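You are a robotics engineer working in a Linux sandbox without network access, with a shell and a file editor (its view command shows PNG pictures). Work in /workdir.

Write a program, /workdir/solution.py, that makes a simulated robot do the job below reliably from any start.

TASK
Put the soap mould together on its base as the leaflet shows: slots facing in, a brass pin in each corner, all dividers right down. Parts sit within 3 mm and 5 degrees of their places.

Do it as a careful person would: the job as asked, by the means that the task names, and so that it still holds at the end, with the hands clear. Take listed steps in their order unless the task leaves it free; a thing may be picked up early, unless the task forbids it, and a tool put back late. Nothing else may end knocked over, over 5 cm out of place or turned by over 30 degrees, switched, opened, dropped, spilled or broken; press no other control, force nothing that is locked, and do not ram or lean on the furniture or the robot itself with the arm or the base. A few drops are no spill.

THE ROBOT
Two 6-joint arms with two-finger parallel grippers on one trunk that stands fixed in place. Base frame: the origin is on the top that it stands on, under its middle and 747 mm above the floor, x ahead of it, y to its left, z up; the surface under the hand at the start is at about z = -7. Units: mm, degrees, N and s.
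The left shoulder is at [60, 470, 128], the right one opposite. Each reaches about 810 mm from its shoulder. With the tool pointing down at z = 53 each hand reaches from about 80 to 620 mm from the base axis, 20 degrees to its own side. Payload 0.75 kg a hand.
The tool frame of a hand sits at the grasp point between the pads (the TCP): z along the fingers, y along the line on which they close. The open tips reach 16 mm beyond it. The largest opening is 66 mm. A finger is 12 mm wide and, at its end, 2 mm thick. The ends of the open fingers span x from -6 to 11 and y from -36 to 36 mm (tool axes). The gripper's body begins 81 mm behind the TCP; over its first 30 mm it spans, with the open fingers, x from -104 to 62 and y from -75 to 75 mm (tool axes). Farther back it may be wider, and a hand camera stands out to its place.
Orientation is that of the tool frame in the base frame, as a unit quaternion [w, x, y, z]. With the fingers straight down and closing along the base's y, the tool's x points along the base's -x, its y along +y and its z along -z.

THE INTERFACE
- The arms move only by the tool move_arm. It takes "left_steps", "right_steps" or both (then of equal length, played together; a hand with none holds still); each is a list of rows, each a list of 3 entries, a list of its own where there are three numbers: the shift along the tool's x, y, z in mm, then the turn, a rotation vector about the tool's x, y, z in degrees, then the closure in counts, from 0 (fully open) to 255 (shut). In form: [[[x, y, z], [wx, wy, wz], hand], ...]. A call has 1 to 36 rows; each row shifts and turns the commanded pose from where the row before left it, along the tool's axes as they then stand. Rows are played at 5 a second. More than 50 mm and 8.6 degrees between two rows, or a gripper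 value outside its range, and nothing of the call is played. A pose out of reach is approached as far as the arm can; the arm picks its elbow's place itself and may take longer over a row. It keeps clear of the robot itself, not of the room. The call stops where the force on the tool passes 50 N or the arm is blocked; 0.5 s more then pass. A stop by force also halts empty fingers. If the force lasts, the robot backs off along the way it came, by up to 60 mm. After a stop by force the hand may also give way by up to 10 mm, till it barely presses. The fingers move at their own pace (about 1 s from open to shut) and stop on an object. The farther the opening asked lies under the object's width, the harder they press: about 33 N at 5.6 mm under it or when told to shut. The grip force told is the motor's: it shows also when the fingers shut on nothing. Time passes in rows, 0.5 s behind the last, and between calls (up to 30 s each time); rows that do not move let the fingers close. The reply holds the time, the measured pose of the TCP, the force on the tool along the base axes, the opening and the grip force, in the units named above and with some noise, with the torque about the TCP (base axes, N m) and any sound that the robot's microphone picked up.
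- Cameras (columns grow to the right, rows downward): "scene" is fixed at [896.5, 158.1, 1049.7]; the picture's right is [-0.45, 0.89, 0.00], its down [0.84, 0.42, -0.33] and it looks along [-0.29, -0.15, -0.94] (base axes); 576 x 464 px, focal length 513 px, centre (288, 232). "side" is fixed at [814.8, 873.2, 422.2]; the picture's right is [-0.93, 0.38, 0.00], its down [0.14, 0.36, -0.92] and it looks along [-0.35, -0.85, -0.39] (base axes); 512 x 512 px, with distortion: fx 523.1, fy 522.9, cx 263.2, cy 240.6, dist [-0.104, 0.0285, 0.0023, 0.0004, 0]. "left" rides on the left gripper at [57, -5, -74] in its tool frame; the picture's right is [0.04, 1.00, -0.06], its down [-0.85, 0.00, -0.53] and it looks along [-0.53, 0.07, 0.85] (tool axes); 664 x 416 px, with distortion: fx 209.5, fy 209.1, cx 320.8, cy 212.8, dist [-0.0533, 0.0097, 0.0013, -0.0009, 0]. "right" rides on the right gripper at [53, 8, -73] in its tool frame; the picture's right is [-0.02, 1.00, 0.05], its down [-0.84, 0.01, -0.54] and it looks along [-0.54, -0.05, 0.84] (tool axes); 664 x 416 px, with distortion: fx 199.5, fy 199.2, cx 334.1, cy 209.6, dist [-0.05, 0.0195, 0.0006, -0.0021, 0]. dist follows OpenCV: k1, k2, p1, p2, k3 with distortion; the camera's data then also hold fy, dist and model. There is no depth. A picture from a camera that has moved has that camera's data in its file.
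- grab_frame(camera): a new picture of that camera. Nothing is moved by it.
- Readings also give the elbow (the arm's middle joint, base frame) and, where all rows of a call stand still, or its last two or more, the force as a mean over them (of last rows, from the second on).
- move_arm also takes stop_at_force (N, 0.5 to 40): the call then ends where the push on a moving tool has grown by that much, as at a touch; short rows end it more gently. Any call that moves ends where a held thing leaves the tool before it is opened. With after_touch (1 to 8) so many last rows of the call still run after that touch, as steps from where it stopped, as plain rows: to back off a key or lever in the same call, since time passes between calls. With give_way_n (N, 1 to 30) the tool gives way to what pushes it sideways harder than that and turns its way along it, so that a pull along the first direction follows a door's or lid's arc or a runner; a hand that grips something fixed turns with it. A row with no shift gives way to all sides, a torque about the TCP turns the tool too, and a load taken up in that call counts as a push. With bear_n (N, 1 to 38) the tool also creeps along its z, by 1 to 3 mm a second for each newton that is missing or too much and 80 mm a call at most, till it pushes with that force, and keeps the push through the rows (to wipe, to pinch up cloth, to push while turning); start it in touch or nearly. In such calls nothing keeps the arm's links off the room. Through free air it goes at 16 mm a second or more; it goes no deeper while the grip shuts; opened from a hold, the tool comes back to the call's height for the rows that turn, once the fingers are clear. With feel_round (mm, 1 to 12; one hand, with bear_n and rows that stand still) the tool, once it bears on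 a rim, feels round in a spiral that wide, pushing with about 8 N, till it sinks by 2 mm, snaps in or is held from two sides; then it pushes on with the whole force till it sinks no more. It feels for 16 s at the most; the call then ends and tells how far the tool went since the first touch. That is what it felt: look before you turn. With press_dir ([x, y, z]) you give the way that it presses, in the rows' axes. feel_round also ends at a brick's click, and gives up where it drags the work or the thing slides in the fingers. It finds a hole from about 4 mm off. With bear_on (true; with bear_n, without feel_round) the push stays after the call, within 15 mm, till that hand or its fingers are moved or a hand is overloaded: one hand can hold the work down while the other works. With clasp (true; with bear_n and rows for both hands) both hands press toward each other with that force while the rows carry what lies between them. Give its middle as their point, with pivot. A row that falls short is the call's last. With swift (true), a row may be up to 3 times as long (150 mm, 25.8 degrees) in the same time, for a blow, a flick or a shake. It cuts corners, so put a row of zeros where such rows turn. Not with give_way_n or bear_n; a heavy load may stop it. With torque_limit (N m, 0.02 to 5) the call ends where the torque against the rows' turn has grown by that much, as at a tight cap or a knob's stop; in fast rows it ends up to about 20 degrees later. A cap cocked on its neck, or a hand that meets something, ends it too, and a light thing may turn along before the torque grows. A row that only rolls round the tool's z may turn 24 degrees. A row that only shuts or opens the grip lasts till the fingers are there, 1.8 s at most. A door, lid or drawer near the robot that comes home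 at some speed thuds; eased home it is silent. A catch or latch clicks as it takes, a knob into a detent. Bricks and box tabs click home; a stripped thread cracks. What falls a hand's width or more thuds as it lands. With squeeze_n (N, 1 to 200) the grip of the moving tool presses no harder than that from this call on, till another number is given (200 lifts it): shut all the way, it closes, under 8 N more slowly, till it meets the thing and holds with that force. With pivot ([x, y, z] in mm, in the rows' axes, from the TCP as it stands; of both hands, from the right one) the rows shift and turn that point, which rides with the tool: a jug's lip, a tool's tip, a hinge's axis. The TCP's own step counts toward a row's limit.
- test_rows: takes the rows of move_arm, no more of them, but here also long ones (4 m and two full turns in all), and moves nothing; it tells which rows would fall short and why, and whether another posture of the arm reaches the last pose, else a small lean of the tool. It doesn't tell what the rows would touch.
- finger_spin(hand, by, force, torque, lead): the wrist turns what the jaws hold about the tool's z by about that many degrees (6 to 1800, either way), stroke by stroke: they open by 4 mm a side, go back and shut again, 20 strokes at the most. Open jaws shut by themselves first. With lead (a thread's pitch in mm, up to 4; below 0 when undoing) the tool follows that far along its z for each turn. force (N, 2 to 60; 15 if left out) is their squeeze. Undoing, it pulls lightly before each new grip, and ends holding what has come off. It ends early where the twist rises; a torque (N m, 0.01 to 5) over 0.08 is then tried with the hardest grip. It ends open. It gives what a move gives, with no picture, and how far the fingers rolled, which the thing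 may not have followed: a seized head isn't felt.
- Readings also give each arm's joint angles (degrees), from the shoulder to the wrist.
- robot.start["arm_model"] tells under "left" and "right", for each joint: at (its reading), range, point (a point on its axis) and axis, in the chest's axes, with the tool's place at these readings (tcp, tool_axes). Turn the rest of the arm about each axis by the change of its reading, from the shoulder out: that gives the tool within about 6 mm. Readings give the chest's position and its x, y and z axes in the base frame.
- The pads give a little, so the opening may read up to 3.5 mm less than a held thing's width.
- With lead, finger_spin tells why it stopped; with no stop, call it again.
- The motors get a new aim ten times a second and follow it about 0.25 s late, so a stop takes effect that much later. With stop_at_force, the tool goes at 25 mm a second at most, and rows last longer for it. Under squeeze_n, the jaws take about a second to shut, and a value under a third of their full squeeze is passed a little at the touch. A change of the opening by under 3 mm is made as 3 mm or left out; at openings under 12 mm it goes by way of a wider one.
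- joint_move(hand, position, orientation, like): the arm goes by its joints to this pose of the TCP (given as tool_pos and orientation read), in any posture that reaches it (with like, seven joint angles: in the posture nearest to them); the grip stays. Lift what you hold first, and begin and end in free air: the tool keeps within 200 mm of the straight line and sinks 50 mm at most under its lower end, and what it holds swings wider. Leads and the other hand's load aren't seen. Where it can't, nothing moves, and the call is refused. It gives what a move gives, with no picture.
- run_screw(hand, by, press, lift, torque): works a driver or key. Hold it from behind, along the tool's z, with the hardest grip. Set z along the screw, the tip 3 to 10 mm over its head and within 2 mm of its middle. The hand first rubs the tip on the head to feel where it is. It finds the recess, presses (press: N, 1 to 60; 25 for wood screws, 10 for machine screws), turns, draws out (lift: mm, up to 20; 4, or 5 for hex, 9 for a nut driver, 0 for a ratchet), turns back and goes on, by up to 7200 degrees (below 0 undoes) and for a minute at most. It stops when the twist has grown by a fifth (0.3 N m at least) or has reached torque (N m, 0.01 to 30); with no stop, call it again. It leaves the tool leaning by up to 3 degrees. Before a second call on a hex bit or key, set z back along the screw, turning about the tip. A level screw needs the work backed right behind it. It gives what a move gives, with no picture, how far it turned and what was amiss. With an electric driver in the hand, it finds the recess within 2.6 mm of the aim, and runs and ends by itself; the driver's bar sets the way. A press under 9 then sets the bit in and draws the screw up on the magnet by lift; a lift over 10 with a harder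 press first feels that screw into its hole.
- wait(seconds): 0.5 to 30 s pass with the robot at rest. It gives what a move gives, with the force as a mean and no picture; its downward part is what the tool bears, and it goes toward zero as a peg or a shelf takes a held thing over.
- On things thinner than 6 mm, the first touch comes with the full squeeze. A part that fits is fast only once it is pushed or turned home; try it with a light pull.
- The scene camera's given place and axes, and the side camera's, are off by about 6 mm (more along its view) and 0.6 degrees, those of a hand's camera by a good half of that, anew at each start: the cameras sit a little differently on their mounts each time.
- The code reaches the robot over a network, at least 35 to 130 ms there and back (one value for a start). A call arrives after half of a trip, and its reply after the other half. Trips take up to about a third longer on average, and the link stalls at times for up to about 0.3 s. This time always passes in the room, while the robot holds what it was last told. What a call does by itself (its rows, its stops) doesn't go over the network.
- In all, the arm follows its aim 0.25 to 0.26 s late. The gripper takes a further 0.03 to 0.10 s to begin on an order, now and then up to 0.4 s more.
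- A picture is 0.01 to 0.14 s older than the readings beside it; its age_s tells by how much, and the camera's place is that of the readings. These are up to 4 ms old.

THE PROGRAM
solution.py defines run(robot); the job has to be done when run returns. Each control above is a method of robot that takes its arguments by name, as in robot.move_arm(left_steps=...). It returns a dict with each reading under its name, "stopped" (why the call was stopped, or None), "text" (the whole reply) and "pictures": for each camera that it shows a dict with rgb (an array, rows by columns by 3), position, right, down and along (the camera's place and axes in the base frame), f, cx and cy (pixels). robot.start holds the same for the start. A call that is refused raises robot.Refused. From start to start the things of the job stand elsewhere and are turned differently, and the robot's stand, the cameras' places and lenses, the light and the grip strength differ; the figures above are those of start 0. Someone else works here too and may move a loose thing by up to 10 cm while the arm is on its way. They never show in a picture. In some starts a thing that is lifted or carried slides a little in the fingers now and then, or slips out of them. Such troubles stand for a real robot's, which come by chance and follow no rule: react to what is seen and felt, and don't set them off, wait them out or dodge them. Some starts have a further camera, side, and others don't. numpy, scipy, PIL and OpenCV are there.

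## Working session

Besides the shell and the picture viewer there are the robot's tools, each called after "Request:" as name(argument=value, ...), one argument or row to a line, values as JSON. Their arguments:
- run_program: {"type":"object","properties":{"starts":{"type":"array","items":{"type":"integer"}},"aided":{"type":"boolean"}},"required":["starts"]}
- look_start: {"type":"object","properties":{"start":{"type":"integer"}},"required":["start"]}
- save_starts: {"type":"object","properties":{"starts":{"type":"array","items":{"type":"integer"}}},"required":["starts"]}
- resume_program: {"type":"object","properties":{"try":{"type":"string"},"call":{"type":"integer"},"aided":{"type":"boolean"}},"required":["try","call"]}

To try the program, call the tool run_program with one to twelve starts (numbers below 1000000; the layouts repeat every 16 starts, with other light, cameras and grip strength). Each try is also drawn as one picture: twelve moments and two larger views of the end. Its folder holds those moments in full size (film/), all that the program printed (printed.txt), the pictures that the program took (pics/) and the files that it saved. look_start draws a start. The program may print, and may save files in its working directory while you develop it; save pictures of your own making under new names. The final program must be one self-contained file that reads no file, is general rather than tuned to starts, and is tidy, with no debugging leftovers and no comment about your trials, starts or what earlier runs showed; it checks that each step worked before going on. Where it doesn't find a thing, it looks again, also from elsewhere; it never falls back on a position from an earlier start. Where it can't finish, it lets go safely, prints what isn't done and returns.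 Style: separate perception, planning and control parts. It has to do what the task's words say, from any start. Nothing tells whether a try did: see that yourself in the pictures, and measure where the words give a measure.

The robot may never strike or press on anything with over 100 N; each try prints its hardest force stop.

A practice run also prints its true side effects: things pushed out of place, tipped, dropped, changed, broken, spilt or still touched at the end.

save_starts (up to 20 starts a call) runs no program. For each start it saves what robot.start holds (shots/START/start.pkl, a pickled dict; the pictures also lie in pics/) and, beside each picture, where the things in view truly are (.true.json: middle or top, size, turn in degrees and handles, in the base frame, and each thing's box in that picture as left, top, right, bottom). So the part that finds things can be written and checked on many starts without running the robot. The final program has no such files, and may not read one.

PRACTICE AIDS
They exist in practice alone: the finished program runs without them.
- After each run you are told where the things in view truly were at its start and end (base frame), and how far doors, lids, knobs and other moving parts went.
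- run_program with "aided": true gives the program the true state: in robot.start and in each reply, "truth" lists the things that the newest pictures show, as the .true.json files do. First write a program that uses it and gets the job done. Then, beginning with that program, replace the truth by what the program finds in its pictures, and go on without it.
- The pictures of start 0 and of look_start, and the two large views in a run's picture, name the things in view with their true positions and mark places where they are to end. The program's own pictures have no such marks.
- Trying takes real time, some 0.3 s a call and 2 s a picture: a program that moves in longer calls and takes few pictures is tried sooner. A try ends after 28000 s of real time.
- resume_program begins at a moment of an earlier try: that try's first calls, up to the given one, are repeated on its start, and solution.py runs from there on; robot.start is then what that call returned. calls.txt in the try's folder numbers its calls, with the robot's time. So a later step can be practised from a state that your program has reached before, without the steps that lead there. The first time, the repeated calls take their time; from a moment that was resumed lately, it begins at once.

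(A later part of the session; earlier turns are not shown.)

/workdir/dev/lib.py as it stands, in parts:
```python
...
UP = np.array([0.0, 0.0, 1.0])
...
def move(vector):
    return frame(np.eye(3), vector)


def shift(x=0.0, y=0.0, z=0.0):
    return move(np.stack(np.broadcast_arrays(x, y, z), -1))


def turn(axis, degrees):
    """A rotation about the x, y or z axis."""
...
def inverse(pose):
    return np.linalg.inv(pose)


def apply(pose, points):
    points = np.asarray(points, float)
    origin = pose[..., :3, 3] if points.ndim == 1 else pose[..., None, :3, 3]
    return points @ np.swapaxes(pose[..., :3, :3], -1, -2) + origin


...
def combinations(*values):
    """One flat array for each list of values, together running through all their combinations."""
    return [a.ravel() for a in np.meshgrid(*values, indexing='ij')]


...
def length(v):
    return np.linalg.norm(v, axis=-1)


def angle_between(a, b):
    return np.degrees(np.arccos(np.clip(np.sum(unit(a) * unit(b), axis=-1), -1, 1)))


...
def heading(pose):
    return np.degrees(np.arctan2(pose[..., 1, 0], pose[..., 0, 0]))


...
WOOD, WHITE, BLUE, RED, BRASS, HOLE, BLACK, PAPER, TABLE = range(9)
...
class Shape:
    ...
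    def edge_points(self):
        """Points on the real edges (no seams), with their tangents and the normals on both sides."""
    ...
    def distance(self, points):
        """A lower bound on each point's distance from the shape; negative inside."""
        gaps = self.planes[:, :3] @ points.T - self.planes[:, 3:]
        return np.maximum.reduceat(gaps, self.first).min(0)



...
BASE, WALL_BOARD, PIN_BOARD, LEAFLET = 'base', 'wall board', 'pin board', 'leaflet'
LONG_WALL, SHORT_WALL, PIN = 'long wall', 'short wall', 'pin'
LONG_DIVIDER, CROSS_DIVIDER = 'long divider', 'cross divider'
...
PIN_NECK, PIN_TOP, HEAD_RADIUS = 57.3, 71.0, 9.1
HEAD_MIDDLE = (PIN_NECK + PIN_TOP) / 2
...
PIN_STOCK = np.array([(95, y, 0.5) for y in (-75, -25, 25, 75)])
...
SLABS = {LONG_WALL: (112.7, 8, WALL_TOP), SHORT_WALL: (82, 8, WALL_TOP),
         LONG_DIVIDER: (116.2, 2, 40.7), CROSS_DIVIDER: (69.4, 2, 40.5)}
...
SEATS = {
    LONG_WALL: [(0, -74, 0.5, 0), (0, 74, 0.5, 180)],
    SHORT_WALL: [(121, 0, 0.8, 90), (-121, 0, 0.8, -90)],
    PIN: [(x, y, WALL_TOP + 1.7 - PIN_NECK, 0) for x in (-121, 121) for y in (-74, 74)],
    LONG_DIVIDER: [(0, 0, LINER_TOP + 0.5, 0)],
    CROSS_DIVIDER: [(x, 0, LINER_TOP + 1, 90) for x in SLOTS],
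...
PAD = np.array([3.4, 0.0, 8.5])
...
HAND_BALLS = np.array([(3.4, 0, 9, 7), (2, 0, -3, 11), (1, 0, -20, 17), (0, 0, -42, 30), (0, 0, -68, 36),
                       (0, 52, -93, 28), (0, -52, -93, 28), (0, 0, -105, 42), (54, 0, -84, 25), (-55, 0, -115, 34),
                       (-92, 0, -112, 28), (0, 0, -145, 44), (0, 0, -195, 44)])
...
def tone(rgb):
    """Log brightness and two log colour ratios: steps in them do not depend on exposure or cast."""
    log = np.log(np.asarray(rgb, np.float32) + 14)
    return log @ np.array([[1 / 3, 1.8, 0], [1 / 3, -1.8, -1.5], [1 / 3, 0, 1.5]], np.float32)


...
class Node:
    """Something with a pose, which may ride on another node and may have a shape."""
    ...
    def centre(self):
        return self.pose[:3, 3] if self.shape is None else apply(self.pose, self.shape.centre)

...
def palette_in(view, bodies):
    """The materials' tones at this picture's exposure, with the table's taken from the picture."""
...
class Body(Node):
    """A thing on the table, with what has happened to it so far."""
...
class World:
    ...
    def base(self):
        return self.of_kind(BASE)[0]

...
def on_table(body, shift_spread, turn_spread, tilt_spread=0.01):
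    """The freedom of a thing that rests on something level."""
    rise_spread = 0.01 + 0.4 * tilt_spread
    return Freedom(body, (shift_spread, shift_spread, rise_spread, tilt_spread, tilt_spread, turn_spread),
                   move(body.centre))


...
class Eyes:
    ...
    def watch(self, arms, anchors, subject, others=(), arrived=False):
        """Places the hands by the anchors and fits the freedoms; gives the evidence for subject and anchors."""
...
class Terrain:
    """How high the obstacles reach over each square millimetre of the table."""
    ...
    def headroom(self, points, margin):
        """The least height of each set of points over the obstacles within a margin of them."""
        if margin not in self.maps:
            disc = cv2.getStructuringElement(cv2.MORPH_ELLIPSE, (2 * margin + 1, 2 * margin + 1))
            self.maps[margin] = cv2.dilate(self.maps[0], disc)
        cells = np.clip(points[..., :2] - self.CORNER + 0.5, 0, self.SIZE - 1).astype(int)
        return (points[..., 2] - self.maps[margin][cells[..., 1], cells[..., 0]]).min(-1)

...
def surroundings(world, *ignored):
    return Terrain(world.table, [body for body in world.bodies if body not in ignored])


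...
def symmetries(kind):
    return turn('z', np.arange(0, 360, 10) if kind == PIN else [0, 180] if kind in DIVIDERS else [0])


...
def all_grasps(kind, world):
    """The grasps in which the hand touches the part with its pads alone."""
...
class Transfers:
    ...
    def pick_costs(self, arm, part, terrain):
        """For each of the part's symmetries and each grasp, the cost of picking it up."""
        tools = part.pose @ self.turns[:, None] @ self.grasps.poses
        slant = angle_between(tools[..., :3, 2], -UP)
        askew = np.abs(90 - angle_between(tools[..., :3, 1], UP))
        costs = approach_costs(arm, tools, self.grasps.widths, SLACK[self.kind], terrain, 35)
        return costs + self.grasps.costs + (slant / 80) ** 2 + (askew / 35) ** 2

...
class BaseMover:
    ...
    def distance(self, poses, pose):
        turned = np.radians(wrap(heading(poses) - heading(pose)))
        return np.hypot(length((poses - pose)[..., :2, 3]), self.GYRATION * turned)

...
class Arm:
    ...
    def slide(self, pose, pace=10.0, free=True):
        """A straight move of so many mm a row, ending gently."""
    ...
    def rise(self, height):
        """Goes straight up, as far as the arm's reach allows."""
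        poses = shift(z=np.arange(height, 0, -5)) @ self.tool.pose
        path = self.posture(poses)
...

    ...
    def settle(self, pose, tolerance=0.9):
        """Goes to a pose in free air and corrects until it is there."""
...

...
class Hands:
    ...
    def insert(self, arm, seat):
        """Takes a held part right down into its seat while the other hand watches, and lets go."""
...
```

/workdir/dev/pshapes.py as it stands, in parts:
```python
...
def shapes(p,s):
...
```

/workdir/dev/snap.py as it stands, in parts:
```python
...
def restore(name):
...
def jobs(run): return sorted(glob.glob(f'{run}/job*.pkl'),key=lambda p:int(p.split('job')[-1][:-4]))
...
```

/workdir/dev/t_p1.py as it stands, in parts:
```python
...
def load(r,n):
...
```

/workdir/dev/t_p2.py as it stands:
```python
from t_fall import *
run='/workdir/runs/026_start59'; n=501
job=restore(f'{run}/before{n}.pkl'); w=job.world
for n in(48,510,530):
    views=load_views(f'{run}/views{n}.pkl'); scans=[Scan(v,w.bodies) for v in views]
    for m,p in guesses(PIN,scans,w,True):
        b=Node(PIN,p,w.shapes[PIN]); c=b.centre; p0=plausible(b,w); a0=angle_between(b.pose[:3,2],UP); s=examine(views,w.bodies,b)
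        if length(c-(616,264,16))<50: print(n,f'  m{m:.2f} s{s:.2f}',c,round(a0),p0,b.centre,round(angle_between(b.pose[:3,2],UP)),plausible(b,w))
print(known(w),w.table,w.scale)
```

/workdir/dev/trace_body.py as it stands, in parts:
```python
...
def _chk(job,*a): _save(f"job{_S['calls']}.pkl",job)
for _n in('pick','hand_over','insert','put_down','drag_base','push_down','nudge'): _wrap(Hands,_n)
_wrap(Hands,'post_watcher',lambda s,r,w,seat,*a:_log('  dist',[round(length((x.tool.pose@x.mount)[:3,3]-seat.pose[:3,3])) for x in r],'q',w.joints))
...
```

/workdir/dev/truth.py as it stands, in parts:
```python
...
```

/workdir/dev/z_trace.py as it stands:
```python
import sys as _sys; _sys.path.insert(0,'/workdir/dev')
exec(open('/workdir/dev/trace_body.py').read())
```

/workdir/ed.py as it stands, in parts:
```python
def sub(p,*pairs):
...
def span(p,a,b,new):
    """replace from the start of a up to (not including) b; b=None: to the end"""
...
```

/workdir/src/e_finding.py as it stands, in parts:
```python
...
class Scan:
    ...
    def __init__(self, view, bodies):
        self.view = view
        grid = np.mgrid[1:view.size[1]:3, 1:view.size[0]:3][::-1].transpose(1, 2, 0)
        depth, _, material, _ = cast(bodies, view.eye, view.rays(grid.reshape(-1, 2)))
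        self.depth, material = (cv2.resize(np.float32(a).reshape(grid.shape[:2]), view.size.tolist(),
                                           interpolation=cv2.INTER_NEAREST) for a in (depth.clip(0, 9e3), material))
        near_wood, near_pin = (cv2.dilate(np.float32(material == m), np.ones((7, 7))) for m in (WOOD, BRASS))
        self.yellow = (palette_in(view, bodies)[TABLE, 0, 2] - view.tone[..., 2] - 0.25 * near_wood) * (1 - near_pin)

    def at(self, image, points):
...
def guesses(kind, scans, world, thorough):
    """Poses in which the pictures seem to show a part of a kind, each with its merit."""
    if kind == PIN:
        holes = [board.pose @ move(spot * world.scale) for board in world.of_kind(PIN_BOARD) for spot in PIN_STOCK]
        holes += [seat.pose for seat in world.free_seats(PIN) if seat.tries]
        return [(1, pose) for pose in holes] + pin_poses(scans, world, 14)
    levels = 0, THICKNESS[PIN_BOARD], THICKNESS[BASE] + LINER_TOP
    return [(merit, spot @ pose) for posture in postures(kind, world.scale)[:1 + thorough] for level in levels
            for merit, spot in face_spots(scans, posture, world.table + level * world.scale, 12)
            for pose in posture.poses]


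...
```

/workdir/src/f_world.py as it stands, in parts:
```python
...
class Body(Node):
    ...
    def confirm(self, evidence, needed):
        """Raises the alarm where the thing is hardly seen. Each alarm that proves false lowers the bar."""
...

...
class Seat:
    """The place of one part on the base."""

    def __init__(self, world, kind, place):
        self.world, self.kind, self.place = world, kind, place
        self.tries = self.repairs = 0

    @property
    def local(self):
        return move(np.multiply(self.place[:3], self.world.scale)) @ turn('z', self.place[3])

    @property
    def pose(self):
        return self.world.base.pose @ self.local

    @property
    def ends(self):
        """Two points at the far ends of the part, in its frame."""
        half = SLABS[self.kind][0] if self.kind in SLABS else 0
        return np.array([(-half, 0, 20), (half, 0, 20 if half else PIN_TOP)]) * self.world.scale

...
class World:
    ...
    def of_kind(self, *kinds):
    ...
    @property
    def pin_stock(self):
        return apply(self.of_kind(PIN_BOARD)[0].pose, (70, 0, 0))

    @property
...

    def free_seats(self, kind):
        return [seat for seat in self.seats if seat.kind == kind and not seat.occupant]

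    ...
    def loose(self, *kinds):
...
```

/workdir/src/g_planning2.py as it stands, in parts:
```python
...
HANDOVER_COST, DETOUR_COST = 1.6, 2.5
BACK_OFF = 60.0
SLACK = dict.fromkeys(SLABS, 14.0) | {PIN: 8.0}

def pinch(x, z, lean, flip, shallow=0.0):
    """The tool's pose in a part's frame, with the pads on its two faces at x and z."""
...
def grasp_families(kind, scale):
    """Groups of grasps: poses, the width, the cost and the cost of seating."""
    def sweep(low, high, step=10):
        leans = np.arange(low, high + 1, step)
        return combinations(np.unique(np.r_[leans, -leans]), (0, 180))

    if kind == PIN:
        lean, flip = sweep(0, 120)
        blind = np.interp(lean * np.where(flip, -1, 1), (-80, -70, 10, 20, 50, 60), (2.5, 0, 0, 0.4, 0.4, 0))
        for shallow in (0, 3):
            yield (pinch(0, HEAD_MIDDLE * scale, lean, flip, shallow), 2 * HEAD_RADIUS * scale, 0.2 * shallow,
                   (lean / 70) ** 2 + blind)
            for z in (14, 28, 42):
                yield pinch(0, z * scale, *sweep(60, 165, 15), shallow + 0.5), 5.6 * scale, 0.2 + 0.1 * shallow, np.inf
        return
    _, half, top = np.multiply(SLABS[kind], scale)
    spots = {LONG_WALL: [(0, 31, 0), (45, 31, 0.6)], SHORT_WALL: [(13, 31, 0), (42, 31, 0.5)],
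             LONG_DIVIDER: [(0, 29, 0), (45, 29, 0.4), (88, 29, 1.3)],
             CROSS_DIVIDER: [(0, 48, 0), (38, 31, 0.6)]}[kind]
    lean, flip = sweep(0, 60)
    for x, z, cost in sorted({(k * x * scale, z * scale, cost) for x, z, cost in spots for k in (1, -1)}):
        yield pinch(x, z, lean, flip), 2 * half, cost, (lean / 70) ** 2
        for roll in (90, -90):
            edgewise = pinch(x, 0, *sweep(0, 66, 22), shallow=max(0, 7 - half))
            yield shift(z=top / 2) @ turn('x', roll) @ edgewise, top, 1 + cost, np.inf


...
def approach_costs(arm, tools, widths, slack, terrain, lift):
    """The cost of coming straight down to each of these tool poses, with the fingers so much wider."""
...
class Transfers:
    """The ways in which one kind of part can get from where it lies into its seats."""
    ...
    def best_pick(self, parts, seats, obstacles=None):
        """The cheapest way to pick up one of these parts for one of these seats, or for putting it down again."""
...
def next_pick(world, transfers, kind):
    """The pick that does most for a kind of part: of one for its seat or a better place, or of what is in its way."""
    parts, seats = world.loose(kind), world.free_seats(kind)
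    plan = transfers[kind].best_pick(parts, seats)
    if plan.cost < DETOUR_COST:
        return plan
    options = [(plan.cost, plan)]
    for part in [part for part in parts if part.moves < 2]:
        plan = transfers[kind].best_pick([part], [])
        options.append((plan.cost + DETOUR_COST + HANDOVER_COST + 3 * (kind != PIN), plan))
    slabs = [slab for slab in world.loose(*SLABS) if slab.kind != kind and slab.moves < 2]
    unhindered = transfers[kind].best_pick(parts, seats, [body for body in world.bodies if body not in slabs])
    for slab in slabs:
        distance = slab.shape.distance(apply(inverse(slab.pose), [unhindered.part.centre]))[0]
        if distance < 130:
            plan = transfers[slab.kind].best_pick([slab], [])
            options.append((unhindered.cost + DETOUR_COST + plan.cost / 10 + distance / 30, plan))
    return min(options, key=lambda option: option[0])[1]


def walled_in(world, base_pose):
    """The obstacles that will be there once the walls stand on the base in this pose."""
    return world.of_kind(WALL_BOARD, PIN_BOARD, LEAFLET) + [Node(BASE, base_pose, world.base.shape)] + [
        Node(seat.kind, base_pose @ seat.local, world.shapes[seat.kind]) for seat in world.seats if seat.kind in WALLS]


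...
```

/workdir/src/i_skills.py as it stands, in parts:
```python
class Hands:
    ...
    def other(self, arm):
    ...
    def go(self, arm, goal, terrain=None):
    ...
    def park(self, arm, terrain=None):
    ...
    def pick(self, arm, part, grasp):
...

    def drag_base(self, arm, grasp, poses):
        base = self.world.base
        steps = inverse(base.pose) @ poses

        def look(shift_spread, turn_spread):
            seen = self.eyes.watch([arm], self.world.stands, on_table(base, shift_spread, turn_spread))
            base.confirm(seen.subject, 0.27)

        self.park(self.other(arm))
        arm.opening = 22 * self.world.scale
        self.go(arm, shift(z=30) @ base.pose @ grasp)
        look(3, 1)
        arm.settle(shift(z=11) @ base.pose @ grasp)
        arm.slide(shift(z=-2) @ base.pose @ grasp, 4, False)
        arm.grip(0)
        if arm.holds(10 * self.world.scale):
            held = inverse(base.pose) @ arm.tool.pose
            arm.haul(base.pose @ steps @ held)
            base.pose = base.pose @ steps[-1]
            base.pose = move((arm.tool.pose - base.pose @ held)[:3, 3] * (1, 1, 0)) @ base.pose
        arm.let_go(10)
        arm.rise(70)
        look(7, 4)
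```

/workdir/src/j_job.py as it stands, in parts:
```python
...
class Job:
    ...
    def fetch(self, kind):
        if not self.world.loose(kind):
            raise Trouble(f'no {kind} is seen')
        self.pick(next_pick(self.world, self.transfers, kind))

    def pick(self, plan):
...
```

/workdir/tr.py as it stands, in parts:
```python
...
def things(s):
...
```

View /workdir/v/a.png

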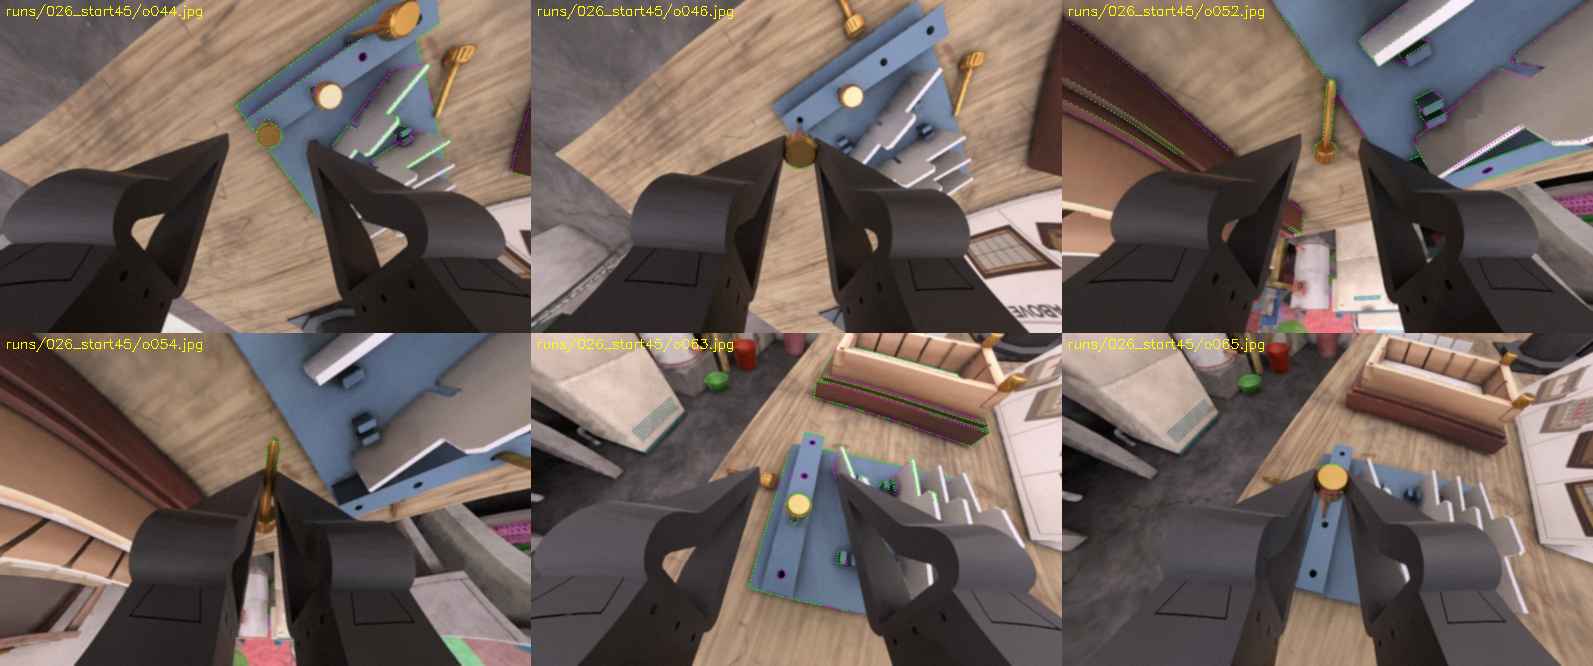

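```bash
cd /workdir && cat > /tmp/e3.py <<'EOF'
import sys; sys.path.insert(0,'/workdir')
from ed import *
sub('src/g_planning2.py',"""shallow + 0.5), 5.6 * scale, 0.2 + 0.1 * shallow, np.inf
        return
""","""shallow + 0.5), 5.6 * scale, 0.2 + 0.1 * shallow, np.inf
        endwise = pinch(0, HEAD_MIDDLE * scale, 90, np.array([90, 270]), 7.1 + 2.8 * scale)
        yield endwise, (PIN_TOP - PIN_NECK) * scale, 1.5, np.inf
        return
""",
"""    plan = transfers[kind].best_pick(parts, seats)
    if plan.cost < DETOUR_COST:
        return plan
""","""    for choice, limit in ((list(filter(world.precarious, parts)), 3 * DETOUR_COST), (parts, DETOUR_COST)):
        if choice and (plan := transfers[kind].best_pick(choice, seats)).cost < limit:
            return plan
""")
sub('src/f_world.py',"""    def free_seats(self, kind):""",'''    def precarious(self, part):
        """Whether a part is a pin that stands up outside the board's holes, where a jolt may topple it."""
        holes = self.pin_holes[:, :3, 3]
        return part.kind == PIN and part.pose[2, 2] > 0.7 and length(holes - part.pose[:3, 3]).min() > 6

    def free_seats(self, kind):''',
"""    @property
    def mould(self):""","""    @property
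    def pin_holes(self):
        return self.of_kind(PIN_BOARD)[0].pose @ move(PIN_STOCK * self.scale)

    @property
    def mould(self):""")
sub('src/e_finding.py',"""        holes = [board.pose @ move(spot * world.scale) for board in world.of_kind(PIN_BOARD) for spot in PIN_STOCK]
        holes += [seat.pose for seat in world.free_seats(PIN) if seat.tries]
""","""        holes = [*world.pin_holes] + [seat.pose for seat in world.free_seats(PIN) if seat.tries]
""",
"""        near_wood, near_pin = (cv2.dilate(np.float32(material == m), np.ones((7, 7))) for m in (WOOD, BRASS))
        self.yellow = (palette_in(view, bodies)[TABLE, 0, 2] - view.tone[..., 2] - 0.25 * near_wood) * (1 - near_pin)
""","""        table, wood, pin = (cv2.dilate(np.uint8(material == m), np.ones((7, 7))) > 0 for m in (TABLE, WOOD, BRASS))
        table_tone = palette_in(view, bodies)[TABLE, 0, 2]
        background = np.select([wood, table], [table_tone - 0.25, table_tone], max(table_tone, -0.25))
        self.yellow = np.float32((background - view.tone[..., 2]) * ~pin)
""")
EOF
python /tmp/e3.py && python build.py dev/z_trace.py && cd dev && export OMP_NUM_THREADS=1 OPENBLAS_NUM_THREADS=1; python t_p1.py; python t_p2.py; cat > t_p4.py <<'EOF'
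from t_p1 import *
for r,n in(('026_start34',434),('026_start34',468),('026_start41',333),('026_start41',423),('026_start45',266),('026_start45',433)):
    job=load(r,n); w=job.world; tr={k:Transfers(k,w,job.arms) for k in (PIN,CROSS_DIVIDER,LONG_DIVIDER)}; t=time.time()
    p=next_pick(w,tr,PIN); print(r,n,round(p.cost,1),p.arm.side,p.part.kind,p.part.centre,round(float(p.grasp.widths),1),'slant',round(angle_between((p.part.pose@p.turn@p.grasp.poses)[:3,2],-UP)),f'{time.time()-t:.0f}s')
    print('   cds',[(c.centre.round().tolist(),round(tr[CROSS_DIVIDER].best_pick([c],[]).cost,1)) for c in w.loose(CROSS_DIVIDER)])
EOF
python t_p4.py
```

```text
026_start34 1.0688038025203261 tip [65.2 75.9  3.0] head [68.1 12.5 12.2]
   w6 reach 754 fingers 0 shut 376 palm 398 f&s 0 all 0 minslant 10
   w15 reach 3 fingers 0 shut 3 palm 3 f&s 0 all 0 minslant 18
   w19 reach 356 fingers 0 shut 204 palm 206 f&s 0 all 0 minslant 16
   w6 reach 836 fingers 328 shut 470 palm 488 f&s 260 all 242 minslant 10
   w15 reach 4 fingers 3 shut 4 palm 3 f&s 3 all 3 minslant 18
   w19 reach 392 fingers 46 shut 330 palm 236 f&s 46 all 14 minslant 16
026_start41 0.9581045975464535 tip [79.5 50.3  3.3] head [ 72.5 -12.8  11.9]
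   w5 reach 828 fingers 0 shut 98 palm 422 f&s 0 all 0 minslant 8
   w13 reach 5 fingers 1 shut 4 palm 3 f&s 1 all 1 minslant 8
   w17 reach 474 fingers 0 shut 4 palm 214 f&s 0 all 0 minslant 4
   w5 reach 868 fingers 4 shut 152 palm 534 f&s 4 all 0 minslant 8
   w13 reach 5 fingers 4 shut 5 palm 5 f&s 4 all 4 minslant 8
   w17 reach 490 fingers 0 shut 4 palm 262 f&s 0 all 0 minslant 4
026_start45 1.0292902874871168 tip [205.0 -34.5 -10.1] head [141.6 -29.0  -1.9]
   none in reach
   none in reach
   w19 reach 268 fingers 0 shut 6 palm 0 f&s 0 all 0 minslant 27
   none in reach
   none in reach
   w19 reach 416 fingers 0 shut 6 palm 40 f&s 0 all 0 minslant 27
48   m1.00 s0.07 [634.3 271.8  47.9] 0 True [636.2 271.7  48.0] 3 True
48   m0.74 s0.71 [617.8 267.8  18.7] 79 True [616.0 267.1  21.3] 83 True
48   m0.38 s0.25 [626.9 231.1  13.1] 92 True [623.3 230.9  17.2] 95 True
510   m1.00 s0.06 [634.3 271.8  47.9] 0 True [633.8 271.4  47.9] 1 True
510   m0.78 s0.81 [615.3 264.9  18.4] 72 True [615.7 267.6  21.2] 82 True
530   m1.00 s0.03 [634.3 271.8  47.9] 0 True [633.7 271.5  47.9] 1 True
530   m0.83 s0.83 [616.0 267.2  20.1] 78 True [615.7 267.5  21.1] 82 True
bb(461,-61,22;0) wb(502,-358,9;0) pb(537,211,22;0) sw(574,-82,56;0) lw(449,-130,56;0) lw(474,8,56;1) sw(349,-40,56;0) cd(485,217,42;0) ld(496,-373,34;1) cd(550,221,43;0) cd(443,222,42;0) cd(527,212,43;0) pp(587,-13,58;0) pp(336,-110,58;0) pp(361,28,58;0) ll(218,-92,135;0) 2.4957924276223284 0.9458138429048877
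026_start34 434 0.0 left cross divider [526.8 224.4  44.1] 4.3 slant 0 4s
   cds [([527.0, 224.0, 44.0], np.float64(0.0)), ([470.0, 256.0, 44.0], np.float64(0.0)), ([436.0, 255.0, 44.0], np.float64(0.0)), ([580.0, 210.0, 44.0], np.float64(inf))]
026_start34 468 inf left pin [618.7 239.8  19.2] 19.5 slant 108 3s
   cds [([223.0, 309.0, 29.0], np.float64(0.0)), ([469.0, 256.0, 44.0], np.float64(0.0)), ([436.0, 255.0, 44.0], np.float64(0.0)), ([580.0, 210.0, 44.0], np.float64(inf))]
026_start41 333 6.2 left pin [586.2 285.1  16.1] 13.1 slant 12 5s
   cds [([412.0, 336.0, 36.0], np.float64(0.0)), ([447.0, 325.0, 35.0], np.float64(0.0)), ([504.0, 292.0, 35.0], np.float64(0.0)), ([546.0, 280.0, 36.0], np.float64(0.0))]
026_start41 423 2.3 left pin [587.0 285.7  16.2] 13.1 slant 11 4s
   cds [([411.0, 336.0, 35.0], np.float64(0.0)), ([446.0, 325.0, 35.0], np.float64(0.0)), ([504.0, 292.0, 36.0], np.float64(0.0)), ([546.0, 280.0, 36.0], np.float64(0.0))]
026_start45 266 0.2 left pin [648.9 188.0  46.7] 18.7 slant 27 1s
   cds [([439.0, 229.0, 40.0], np.float64(0.0)), ([572.0, 224.0, 41.0], np.float64(0.0)), ([480.0, 226.0, 41.0], np.float64(0.0)), ([511.0, 225.0, 40.0], np.float64(0.0))]
026_start45 433 inf left pin [710.5 188.8   2.5] 18.7 slant 157 3s
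   cds [([440.0, 228.0, 40.0], np.float64(0.0)), ([572.0, 224.0, 41.0], np.float64(0.0)), ([480.0, 226.0, 41.0], np.float64(0.0)), ([511.0, 225.0, 41.0], np.float64(0.0))]
```

```bash
cd /workdir/dev && export OMP_NUM_THREADS=1 OPENBLAS_NUM_THREADS=1; cat > t_p5.py <<'EOF'
# for the true pin centres of all shots: share of headings (non-colliding) in which the pin can be picked
from snap import *
from truth import things
J={}
for run in sorted(glob.glob('/workdir/runs/02[356]_start*')):
    st=int(run.split('start')[1])
    if st not in(38,42): J[st%16]=jobs(run)[0]
part=int(sys.argv[1]); done=[]
for lay in range(part,16,2):
    job=restore(J[lay]); w=job.world; pb=w.of_kind(PIN_BOARD)[0]; s=w.scale
    tr=Transfers.__new__(Transfers); tr.kind,tr.world,tr.arms=PIN,w,job.arms; tr.grasps,tr.turns=all_grasps(PIN,w),symmetries(PIN)
    fixed=w.stands+w.of_kind(LEAFLET); T0=Terrain(w.table,fixed)
    T1=Terrain(w.table,[b for b in fixed if b is not pb]+[Node(PIN_BOARD,pb.pose@shift(-38),pb.shape)])
    for st in range(lay,56,16):
        if not os.path.exists(f'/workdir/shots/{st}'): continue
        T=things(st); zb=[a for a in T if a['name']=='soap mould base'][0]; tb=zb['centre'][2]-zb['size'][2]/2; off=(w.base.centre-zb['centre'])*(1,1,0)
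        for a in T:
            if 'pin' not in a['name'] or a['tilt']<5: continue
            c=np.array(a['centre'])+off+(w.table-tb)*UP; loc=apply(inverse(pb.pose),c)/s
            if any(l==lay and length(loc-d)<7 for l,d in done): continue
            done.append((lay,loc)); out=''
            for h in range(0,360,15):
                P=move(c)@turn('z',heading(pb.pose)+h)@turn('y',a['tilt'])@shift(z=-35.5*s); pin=Body(PIN,P,w.shapes[PIN])
                if min(b.shape.distance(apply(inverse(b.pose)@P,pin.shape.edge_points[0])).min() for b in w.stands)<-3: out+=' '; continue
                cost=lambda t:min(tr.pick_costs(arm,pin,t).min() for arm in job.arms)
                k=cost(T0); out+=str(min(9,int(k))) if np.isfinite(k) else 'b' if loc[0]>105 and np.isfinite(cost(T1)) else 'X'
            print(f'#{st:2d} ({loc[0]:4.0f},{loc[1]:4.0f}) t{a["tilt"]:3d} d{length(c[:2]-(60,470)):.0f} |{out}|',flush=True)
EOF
(python t_p5.py 0 > /tmp/p0.txt & python t_p5.py 1 > /tmp/p1.txt; wait); cat /tmp/p0.txt /tmp/p1.txt | grep -E '\|.*[3-9bX].*\|'; cat /tmp/p0.txt /tmp/p1.txt | wc -l
```

```text
# 4 ( 194, -82) t 81 d698 |b2245b2101100122bbb31bbb|
#36 ( 176,-118) t 84 d696 |1123b2213111211232212bb1|
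#22 ( 134,-106) t 84 d689 |bbbb4bb     bbb22222   b|
#38 ( 129,-100) t 84 d682 |bbbbbb       bb1122     |
#41 ( 207, -24) t 84 d688 |3bb2222210000001222222bb|
#11 ( 130,-103) t 84 d695 |bXXbXb      bX32322    b|
#27 ( 118,-105) t 98 d686 |2011        b2111122   b|
66
```

```bash
cd /workdir && cat > /tmp/e4.py <<'EOF'
import sys; sys.path.insert(0,'/workdir')
from ed import *
p='src/g_planning2.py'
span(p,"    slabs = [slab for slab in world.loose(*SLABS) if slab.kind != kind and slab.moves < 2]","def walled_in(",
'''    clearing = [transfers[slab.kind].best_pick([slab], []) for slab in world.loose(*SLABS) if slab.kind != kind]
    clearing = {plan.part: plan for plan in clearing if np.isfinite(plan.cost) and plan.part.moves < 2}
    unhindered = transfers[kind].best_pick(parts, seats, [body for body in world.bodies if body not in clearing])
    hand = apply(unhindered.part.pose @ unhindered.turn @ unhindered.grasp.poses, HAND_BALLS[:, :3])
    for slab, plan in clearing.items():
        room = np.min(slab.shape.distance(apply(inverse(slab.pose), hand)) - HAND_BALLS[:, 3])
        if room < 25:
            options.append((unhindered.cost + DETOUR_COST + 1 + plan.cost / 10 + room / 20, plan))
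    return min(options, key=lambda option: option[0])[1]


def board_pull(world, arms):
    """An arm, its tool's pose behind the block and a distance, for drawing the pin board a little closer; or None."""
    board, scale = world.pin_board, world.scale
    x, lean, flip = combinations(np.arange(12, 36, 3), np.arange(0, -50, -10), (0, 180))
    hooks, terrain = pinch(108 * scale + x, 17 * scale, lean, flip), surroundings(world)
    costs = [approach_costs(arm, board.pose @ hooks, 0 * x + HOOK_OPENING, 0, terrain, 35) + x / 15 for arm in arms]
    a, k = np.unravel_index(np.argmin(costs), np.shape(costs))
    outline = board.shape.edge_points[0]
    places = apply(board.pose @ shift(-np.arange(5, 45)), outline[(outline[:, 2] < -5) & (outline[:, 0] < -110)])
    others = surroundings(world, board, *world.on_board, *world.of_kind(PIN))
    distance = 4 + np.cumprod(others.headroom(places, 1) > -2).sum()
    return (arms[a], hooks[k], distance) if np.isfinite(costs[a][k]) and distance > 18 and not board.moves else None


''')
sub(p,"BACK_OFF = 60.0\n","BACK_OFF, HOOK_OPENING = 60.0, 60.0\n")
sub('src/f_world.py',"""    def pin_stock(self):
        return apply(self.of_kind(PIN_BOARD)[0].pose, (70, 0, 0))
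""",'''    def pin_board(self):
        return self.of_kind(PIN_BOARD)[0]

    @property
    def on_board(self):
        """The parts that rest on the pin board."""
        board = self.pin_board
        return [part for part in self.loose(*SEATS)
                if (np.abs(apply(inverse(board.pose), part.centre)) < board.shape.high)[:2].all()]

    @property
    def pin_stock(self):
        return apply(self.pin_board.pose, (70, 0, 0))
''',"return self.of_kind(PIN_BOARD)[0].pose @ move(PIN_STOCK","return self.pin_board.pose @ move(PIN_STOCK")
sub('src/i_skills.py',"    def drag_base(self, arm, grasp, poses):",'''    def pull_board(self, arm, hook, distance):
        """Hooks the open fingers behind the pin board's block and draws the board in."""
        board, riders = self.world.pin_board, self.world.on_board
        self.park(self.other(arm))
        arm.opening = HOOK_OPENING
        self.go(arm, shift(z=35) @ board.pose @ hook)
        board.confirm(self.eyes.watch([arm], self.world.stands, on_table(board, 2, 1), arrived=True).subject, 0.25)
        before = board.pose
        board.moves += 1
        arm.settle(shift(z=22) @ before @ hook)
        for drawn in (0, distance, distance - 12):
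            arm.slide(before @ shift(-drawn) @ hook, 3, False)
        arm.rise(50)
        board.pose = before @ shift(8 - distance)
        self.eyes.watch([arm], self.world.stands, on_table(board, 6, 3))
        for part in riders:
            part.pose = board.pose @ inverse(before) @ part.pose

    def drag_base(self, arm, grasp, poses):''')
sub('src/j_job.py',"""        self.pick(next_pick(self.world, self.transfers, kind))
""","""        plan = next_pick(self.world, self.transfers, kind)
        by_the_board = length(plan.part.centre - self.world.pin_board.centre) < 260
        if np.isinf(plan.cost) and by_the_board and (pull := board_pull(self.world, self.arms)):
            self.hands.pull_board(*pull)
        else:
            self.pick(plan)
""")
sub('dev/trace_body.py',"'push_down','nudge')","'push_down','pull_board')")
EOF
python /tmp/e4.py && python build.py dev/z_trace.py && cd dev && export OMP_NUM_THREADS=1 OPENBLAS_NUM_THREADS=1; python t_p4.py | grep -v cds; cat > t_p6.py <<'EOF'
from snap import *
for run in sorted(glob.glob('/workdir/runs/02[356]_start*'),key=lambda r:int(r.split('start')[1])%16):
    js=jobs(run); job=restore(js[len(js)*2//5]); r=board_pull(job.world,job.arms)
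    print(run[-11:],int(run[-2:])%16,r and (r[0].side,apply(r[1],PAD)/job.world.scale,round(angle_between(r[1][:3,2],-UP)),int(r[2])))
EOF
python t_p6.py
```

```text
026_start34 434 inf left pin [615.7 237.2  20.9] 19.5 slant 111 5s
026_start34 468 inf left pin [618.7 239.8  19.2] 19.5 slant 108 5s
026_start41 333 6.2 left pin [586.2 285.1  16.1] 13.1 slant 12 6s
026_start41 423 2.3 left pin [587.0 285.7  16.2] 13.1 slant 11 4s
026_start45 266 0.2 left pin [648.9 188.0  46.7] 18.7 slant 27 1s
026_start45 433 inf left pin [710.5 188.8   2.5] 18.7 slant 157 4s
026_start32 0 ('left', array([122.0,   0.0,  17.0]), 0, 44)
023_start16 0 None
023_start17 1 ('left', array([129.9,   0.0,  17.0]), 0, 44)
025_start33 1 None
026_start34 2 None
023_start18 2 ('left', array([127.7,   0.0,  17.0]), 30, 44)
025_start35 3 ('left', array([133.5,   0.0,  17.0]), 0, 44)
023_start20 4 None
023_start21 5 ('left', array([123.4,   0.0,  17.0]), 10, 44)
026_start37 5 ('left', array([123.4,   0.0,  17.0]), 10, 44)
023_start22 6 ('left', array([128.7,   0.0,  17.0]), 20, 44)
026_start38 6 None
025_start39 7 ('left', array([123.2,   0.0,  17.0]), 0, 44)
025_start40 8 ('left', array([130.3,   0.0,  17.0]), 0, 44)
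023_start25 9 ('left', array([123.6,   0.0,  17.0]), 10, 44)
026_start41 9 None
026_start42 10 None
023_start26 10 None
025_start43 11 None
026_start59 11 ('left', array([133.4,   0.0,  17.0]), 30, 44)
025_start44 12 ('left', array([130.9,   0.0,  17.0]), 0, 44)
026_start45 13 None
025_start62 14 None
025_start47 15 ('left', array([131.3,   0.0,  17.0]), 0, 44)
```

```bash
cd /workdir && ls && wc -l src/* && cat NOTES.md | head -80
```

```text
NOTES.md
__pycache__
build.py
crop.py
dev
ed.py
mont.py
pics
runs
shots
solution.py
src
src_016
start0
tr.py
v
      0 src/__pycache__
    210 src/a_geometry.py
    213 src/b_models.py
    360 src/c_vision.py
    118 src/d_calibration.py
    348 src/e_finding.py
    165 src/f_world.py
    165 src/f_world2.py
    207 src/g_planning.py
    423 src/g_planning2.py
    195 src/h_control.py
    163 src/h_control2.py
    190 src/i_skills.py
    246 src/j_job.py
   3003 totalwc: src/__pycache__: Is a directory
```

```bash
cd /workdir && cat src/j_job.py
```

```text
# ======================================================================================================
# The job
# ======================================================================================================

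MOST_SETBACKS = 9


class Job:
    def __init__(self, robot):
        self.world = World()
        self.arms = [Arm(robot, side) for side in ('left', 'right')]
        self.eyes = Eyes(robot, self.world, self.arms)
        self.hands = Hands(self.world, self.arms, self.eyes)
        self.transfers = {}
        self.focus = np.zeros(3)
        self.base_home, self.ready, self.inspected = None, False, False

    def unknown_terrain(self):
        """The obstacles while a part may stand anywhere."""
        loads = [arm.load for arm in self.arms]
        return Terrain(self.world.table + 75, [body for body in self.world.bodies if body not in loads])

    def overviews(self):
        """Pictures of the whole table, one after the other: from the fixed camera, then from the raised hands."""
        yield self.eyes.scene()
        yield self.eyes.scene()
        for arm in self.arms:
            home = arm.joints
            high = raised(arm, home, self.world.table + 320)
            arm.travel([high])
            views = []
            for tool in overlooks(arm):
                arm.travel([arm.linkage.joints(tool)])
                views.append(self.eyes.of(arm))
            arm.travel([high, home])
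            yield from views

    def calibration_views(self):
        views, terrain, boards = [], self.unknown_terrain(), self.world.of_kind(WALL_BOARD, PIN_BOARD)
        for arm in self.arms:
            board = min(boards, key=lambda board: length(board.centre - arm.linkage.shoulder))
            for target, count in ((board, 4), (self.world.base, 5)):
                for tool in calibration_poses(arm, target.centre, terrain, count):
                    arm.opening = (FULL_OPENING, FULL_OPENING, 20)[len(views) % 3]
                    self.hands.go(arm, tool, terrain)
                    views.append(self.eyes.of(arm))
            self.hands.park(arm, terrain)
        return views

    def survey(self):
        """Finds the things on the table, and calibrates the arms and the cameras by them."""
        for arm in self.arms:
            arm.travel([arm.linkage.joints(parked(arm))])
        for _ in range(3):
            self.eyes.forget()
            if not any(map(self.eyes.find_stands, self.overviews())):
                continue
            before = self.eyes.clarity(self.eyes.scene())
            views, scene = self.calibration_views(), self.eyes.scene()
            unmoved = np.allclose(self.eyes.clarity(scene), before, rtol=0.2, atol=0.02)
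            if unmoved and Calibration(self.world, self.arms, [scene], views).run():
                self.eyes.find_leaflet(scene)
                self.eyes.find_missing([scene] + views)
                self.transfers = {kind: Transfers(kind, self.world, self.arms) for kind in SEATS}
                self.base_home, self.focus = self.world.base.pose, self.world.pin_stock
                return
        raise Trouble('the base, the boards and the leaflet cannot be made out')

    def look_around(self, target, count=3):
        arm = min(self.arms, key=lambda arm: (arm.load is not None, length(arm.linkage.shoulder - target)))
        terrain, views = self.unknown_terrain(), []
        self.hands.park(self.hands.other(arm), terrain)
        arm.opening = FULL_OPENING
        for tool in search_poses(arm, target, terrain, count):
            self.hands.go(arm, tool, terrain)
            views.append(self.eyes.of(arm))
            self.eyes.register(views[-1])
        return views

    def withdraw(self):
        for arm in sorted(self.arms, key=lambda arm: -length(arm.tool.pose[:3, 3] - self.focus)):
            self.hands.park(arm, self.unknown_terrain())

    def take_stock(self):
        """Looks at where the work was, and then at other places for as long as a part is missing."""
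        world = self.world
        self.withdraw()
        views = [self.eyes.scene()]
        if world.base in self.eyes.follow_stands(views[0]):
            self.base_home, self.ready = world.base.pose, False
        self.eyes.find_leaflet(views[0])
        for target in (self.focus, world.pin_stock, *(body.centre for body in world.stands)):
            views += self.look_around(np.r_[target[:2], world.table + 20])
            self.eyes.review(views)
            if not any(map(world.missing, SEATS)):
                break

    def inspect(self, seats):
        """Measures how the parts in these seats sit."""
        parts = [seat.occupant for seat in seats]
        views = self.look_around(np.mean([part.centre for part in parts], 0), 4)
        for part in parts:
            self.eyes.inspect(views, part, in_seat(part))

    def make_ready(self):
        """Draws the base to where its seats are in reach, unless a pin has to be taken out of the way first."""
        world = self.world
        mover = BaseMover(world, self.arms, self.transfers.values(), self.base_home)
        plan = early_pick(world, self.transfers[PIN], world.base.pose if mover.good_enough() else mover.target)
        if plan:
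            self.pick(plan)
            return
        self.focus = world.base.centre
        for _ in range(5):
            drag = None if mover.good_enough() else mover.next_drag()
            if drag is None:
                break
            self.hands.drag_base(*drag)
        self.ready = True

    def fetch(self, kind):
        if not self.world.loose(kind):
            raise Trouble(f'no {kind} is seen')
        plan = next_pick(self.world, self.transfers, kind)
        by_the_board = length(plan.part.centre - self.world.pin_board.centre) < 260
        if np.isinf(plan.cost) and by_the_board and (pull := board_pull(self.world, self.arms)):
            self.hands.pull_board(*pull)
        else:
            self.pick(plan)

    def pick(self, plan):
        self.focus = plan.part.centre
        if not np.isfinite(plan.cost):
            self.world.bodies.remove(plan.part)
            raise Trouble(f'no {plan.part.kind} can be reached')
        plan.part.pose = plan.part.pose @ plan.turn
        self.hands.pick(plan.arm, plan.part, plan.grasp)

    def put_away(self, arm):
        spot = free_spot(arm, self.world, self.transfers[arm.load.kind])
        if spot is None:
            raise Trouble(f'there is no room for the {arm.load.kind}')
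        self.focus = spot[:3, 3]
        arm.load.moves += 1
        self.hands.put_down(arm, spot)

    def deliver(self, arm):
        """Takes the part in a hand one step further: into a seat, or to the other hand."""
        part = arm.load
        step = self.transfers[part.kind].next_move(arm, self.world.free_seats(part.kind))
        if isinstance(step, Seating):
            part.pose, self.focus = part.pose @ inverse(step.turn), step.seat.pose[:3, 3]
            self.hands.insert(arm, step.seat)
        elif isinstance(step, Handover):
            self.hands.hand_over(*step)
        else:
            self.put_away(arm)
            if part.moves > 2:
                raise Trouble(f'the {part.kind} cannot be brought to its place')

    def repair(self, seat):
        """Has a closer look at a part that seems not to sit right, and presses it home if need be."""
        seat.repairs += 1
        self.inspect([seat])
        push = seat.faulty and pushing_place(seat, self.arms)
        if push:
            self.hands.push_down(*push)
            self.inspect([seat])

    def recover(self):
        for arm in self.arms:
            if arm.load is not None:
                self.focus = arm.load.centre
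                if not arm.holds(arm.grasp.widths):
                    self.world.bodies.remove(arm.load)
                    arm.let_go()
            arm.rise(40)
        self.take_stock()

    def advance(self):
        """Does the next thing that the mould needs; tells whether there was one."""
        kind = next(filter(self.world.free_seats, SEATS), None)
        holder = next((arm for arm in self.arms if arm.load), None)
        faulty = next((seat for seat in self.world.seats if seat.faulty and seat.repairs < 2), None)
        in_the_way = [part for part in self.world.mould if part.kind == SHORT_WALL and kind == LONG_WALL]
        if holder and holder.load.kind == kind:
            self.deliver(holder)
        elif holder:
            self.put_away(holder)
        elif in_the_way:
            self.pick(self.transfers[SHORT_WALL].best_pick(in_the_way, []))
        elif faulty:
            self.repair(faulty)
        elif kind and not self.ready:
            self.make_ready()
        elif kind:
            self.fetch(kind)
        elif not self.inspected:
            self.inspected = True
            self.inspect(self.world.seats)
        else:
            return False
        return True

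    def assemble(self):
        """Goes on until the mould is complete, or until one part has given too much trouble."""
        unsure, setbacks = any(map(self.world.missing, SEATS)), Counter()
        for _ in range(150):
            try:
                if unsure:
                    self.recover()
                elif not self.advance():
                    return
                unsure = False
            except Trouble:
                unsure = True
                setbacks[len(self.world.mould)] += 1
                if max(setbacks.values()) > MOST_SETBACKS:
                    raise

    def wind_up(self):
        """Lays down what is still held and takes the hands clear."""
        for arm, _ in itertools.product(self.arms, range(2)):
            with suppress(Trouble):
                if arm.load is not None:
                    self.put_away(arm)
        with suppress(Trouble):
            self.withdraw()

    def undone(self):
        if not self.transfers:
            return ['the whole mould']
        return [f'a {seat.kind} ' + ('may not sit right' if seat.occupant else 'is not in its place')
                for seat in self.world.seats if seat.faulty or not seat.occupant]


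def run(robot):
    job = Job(robot)
    try:
        job.survey()
        job.assemble()
    except Trouble as trouble:
        print(f'Giving up: {trouble}.')
    job.wind_up()
    print('Not done: ' + '; '.join(job.undone()) if job.undone() else 'The mould is assembled.')
```

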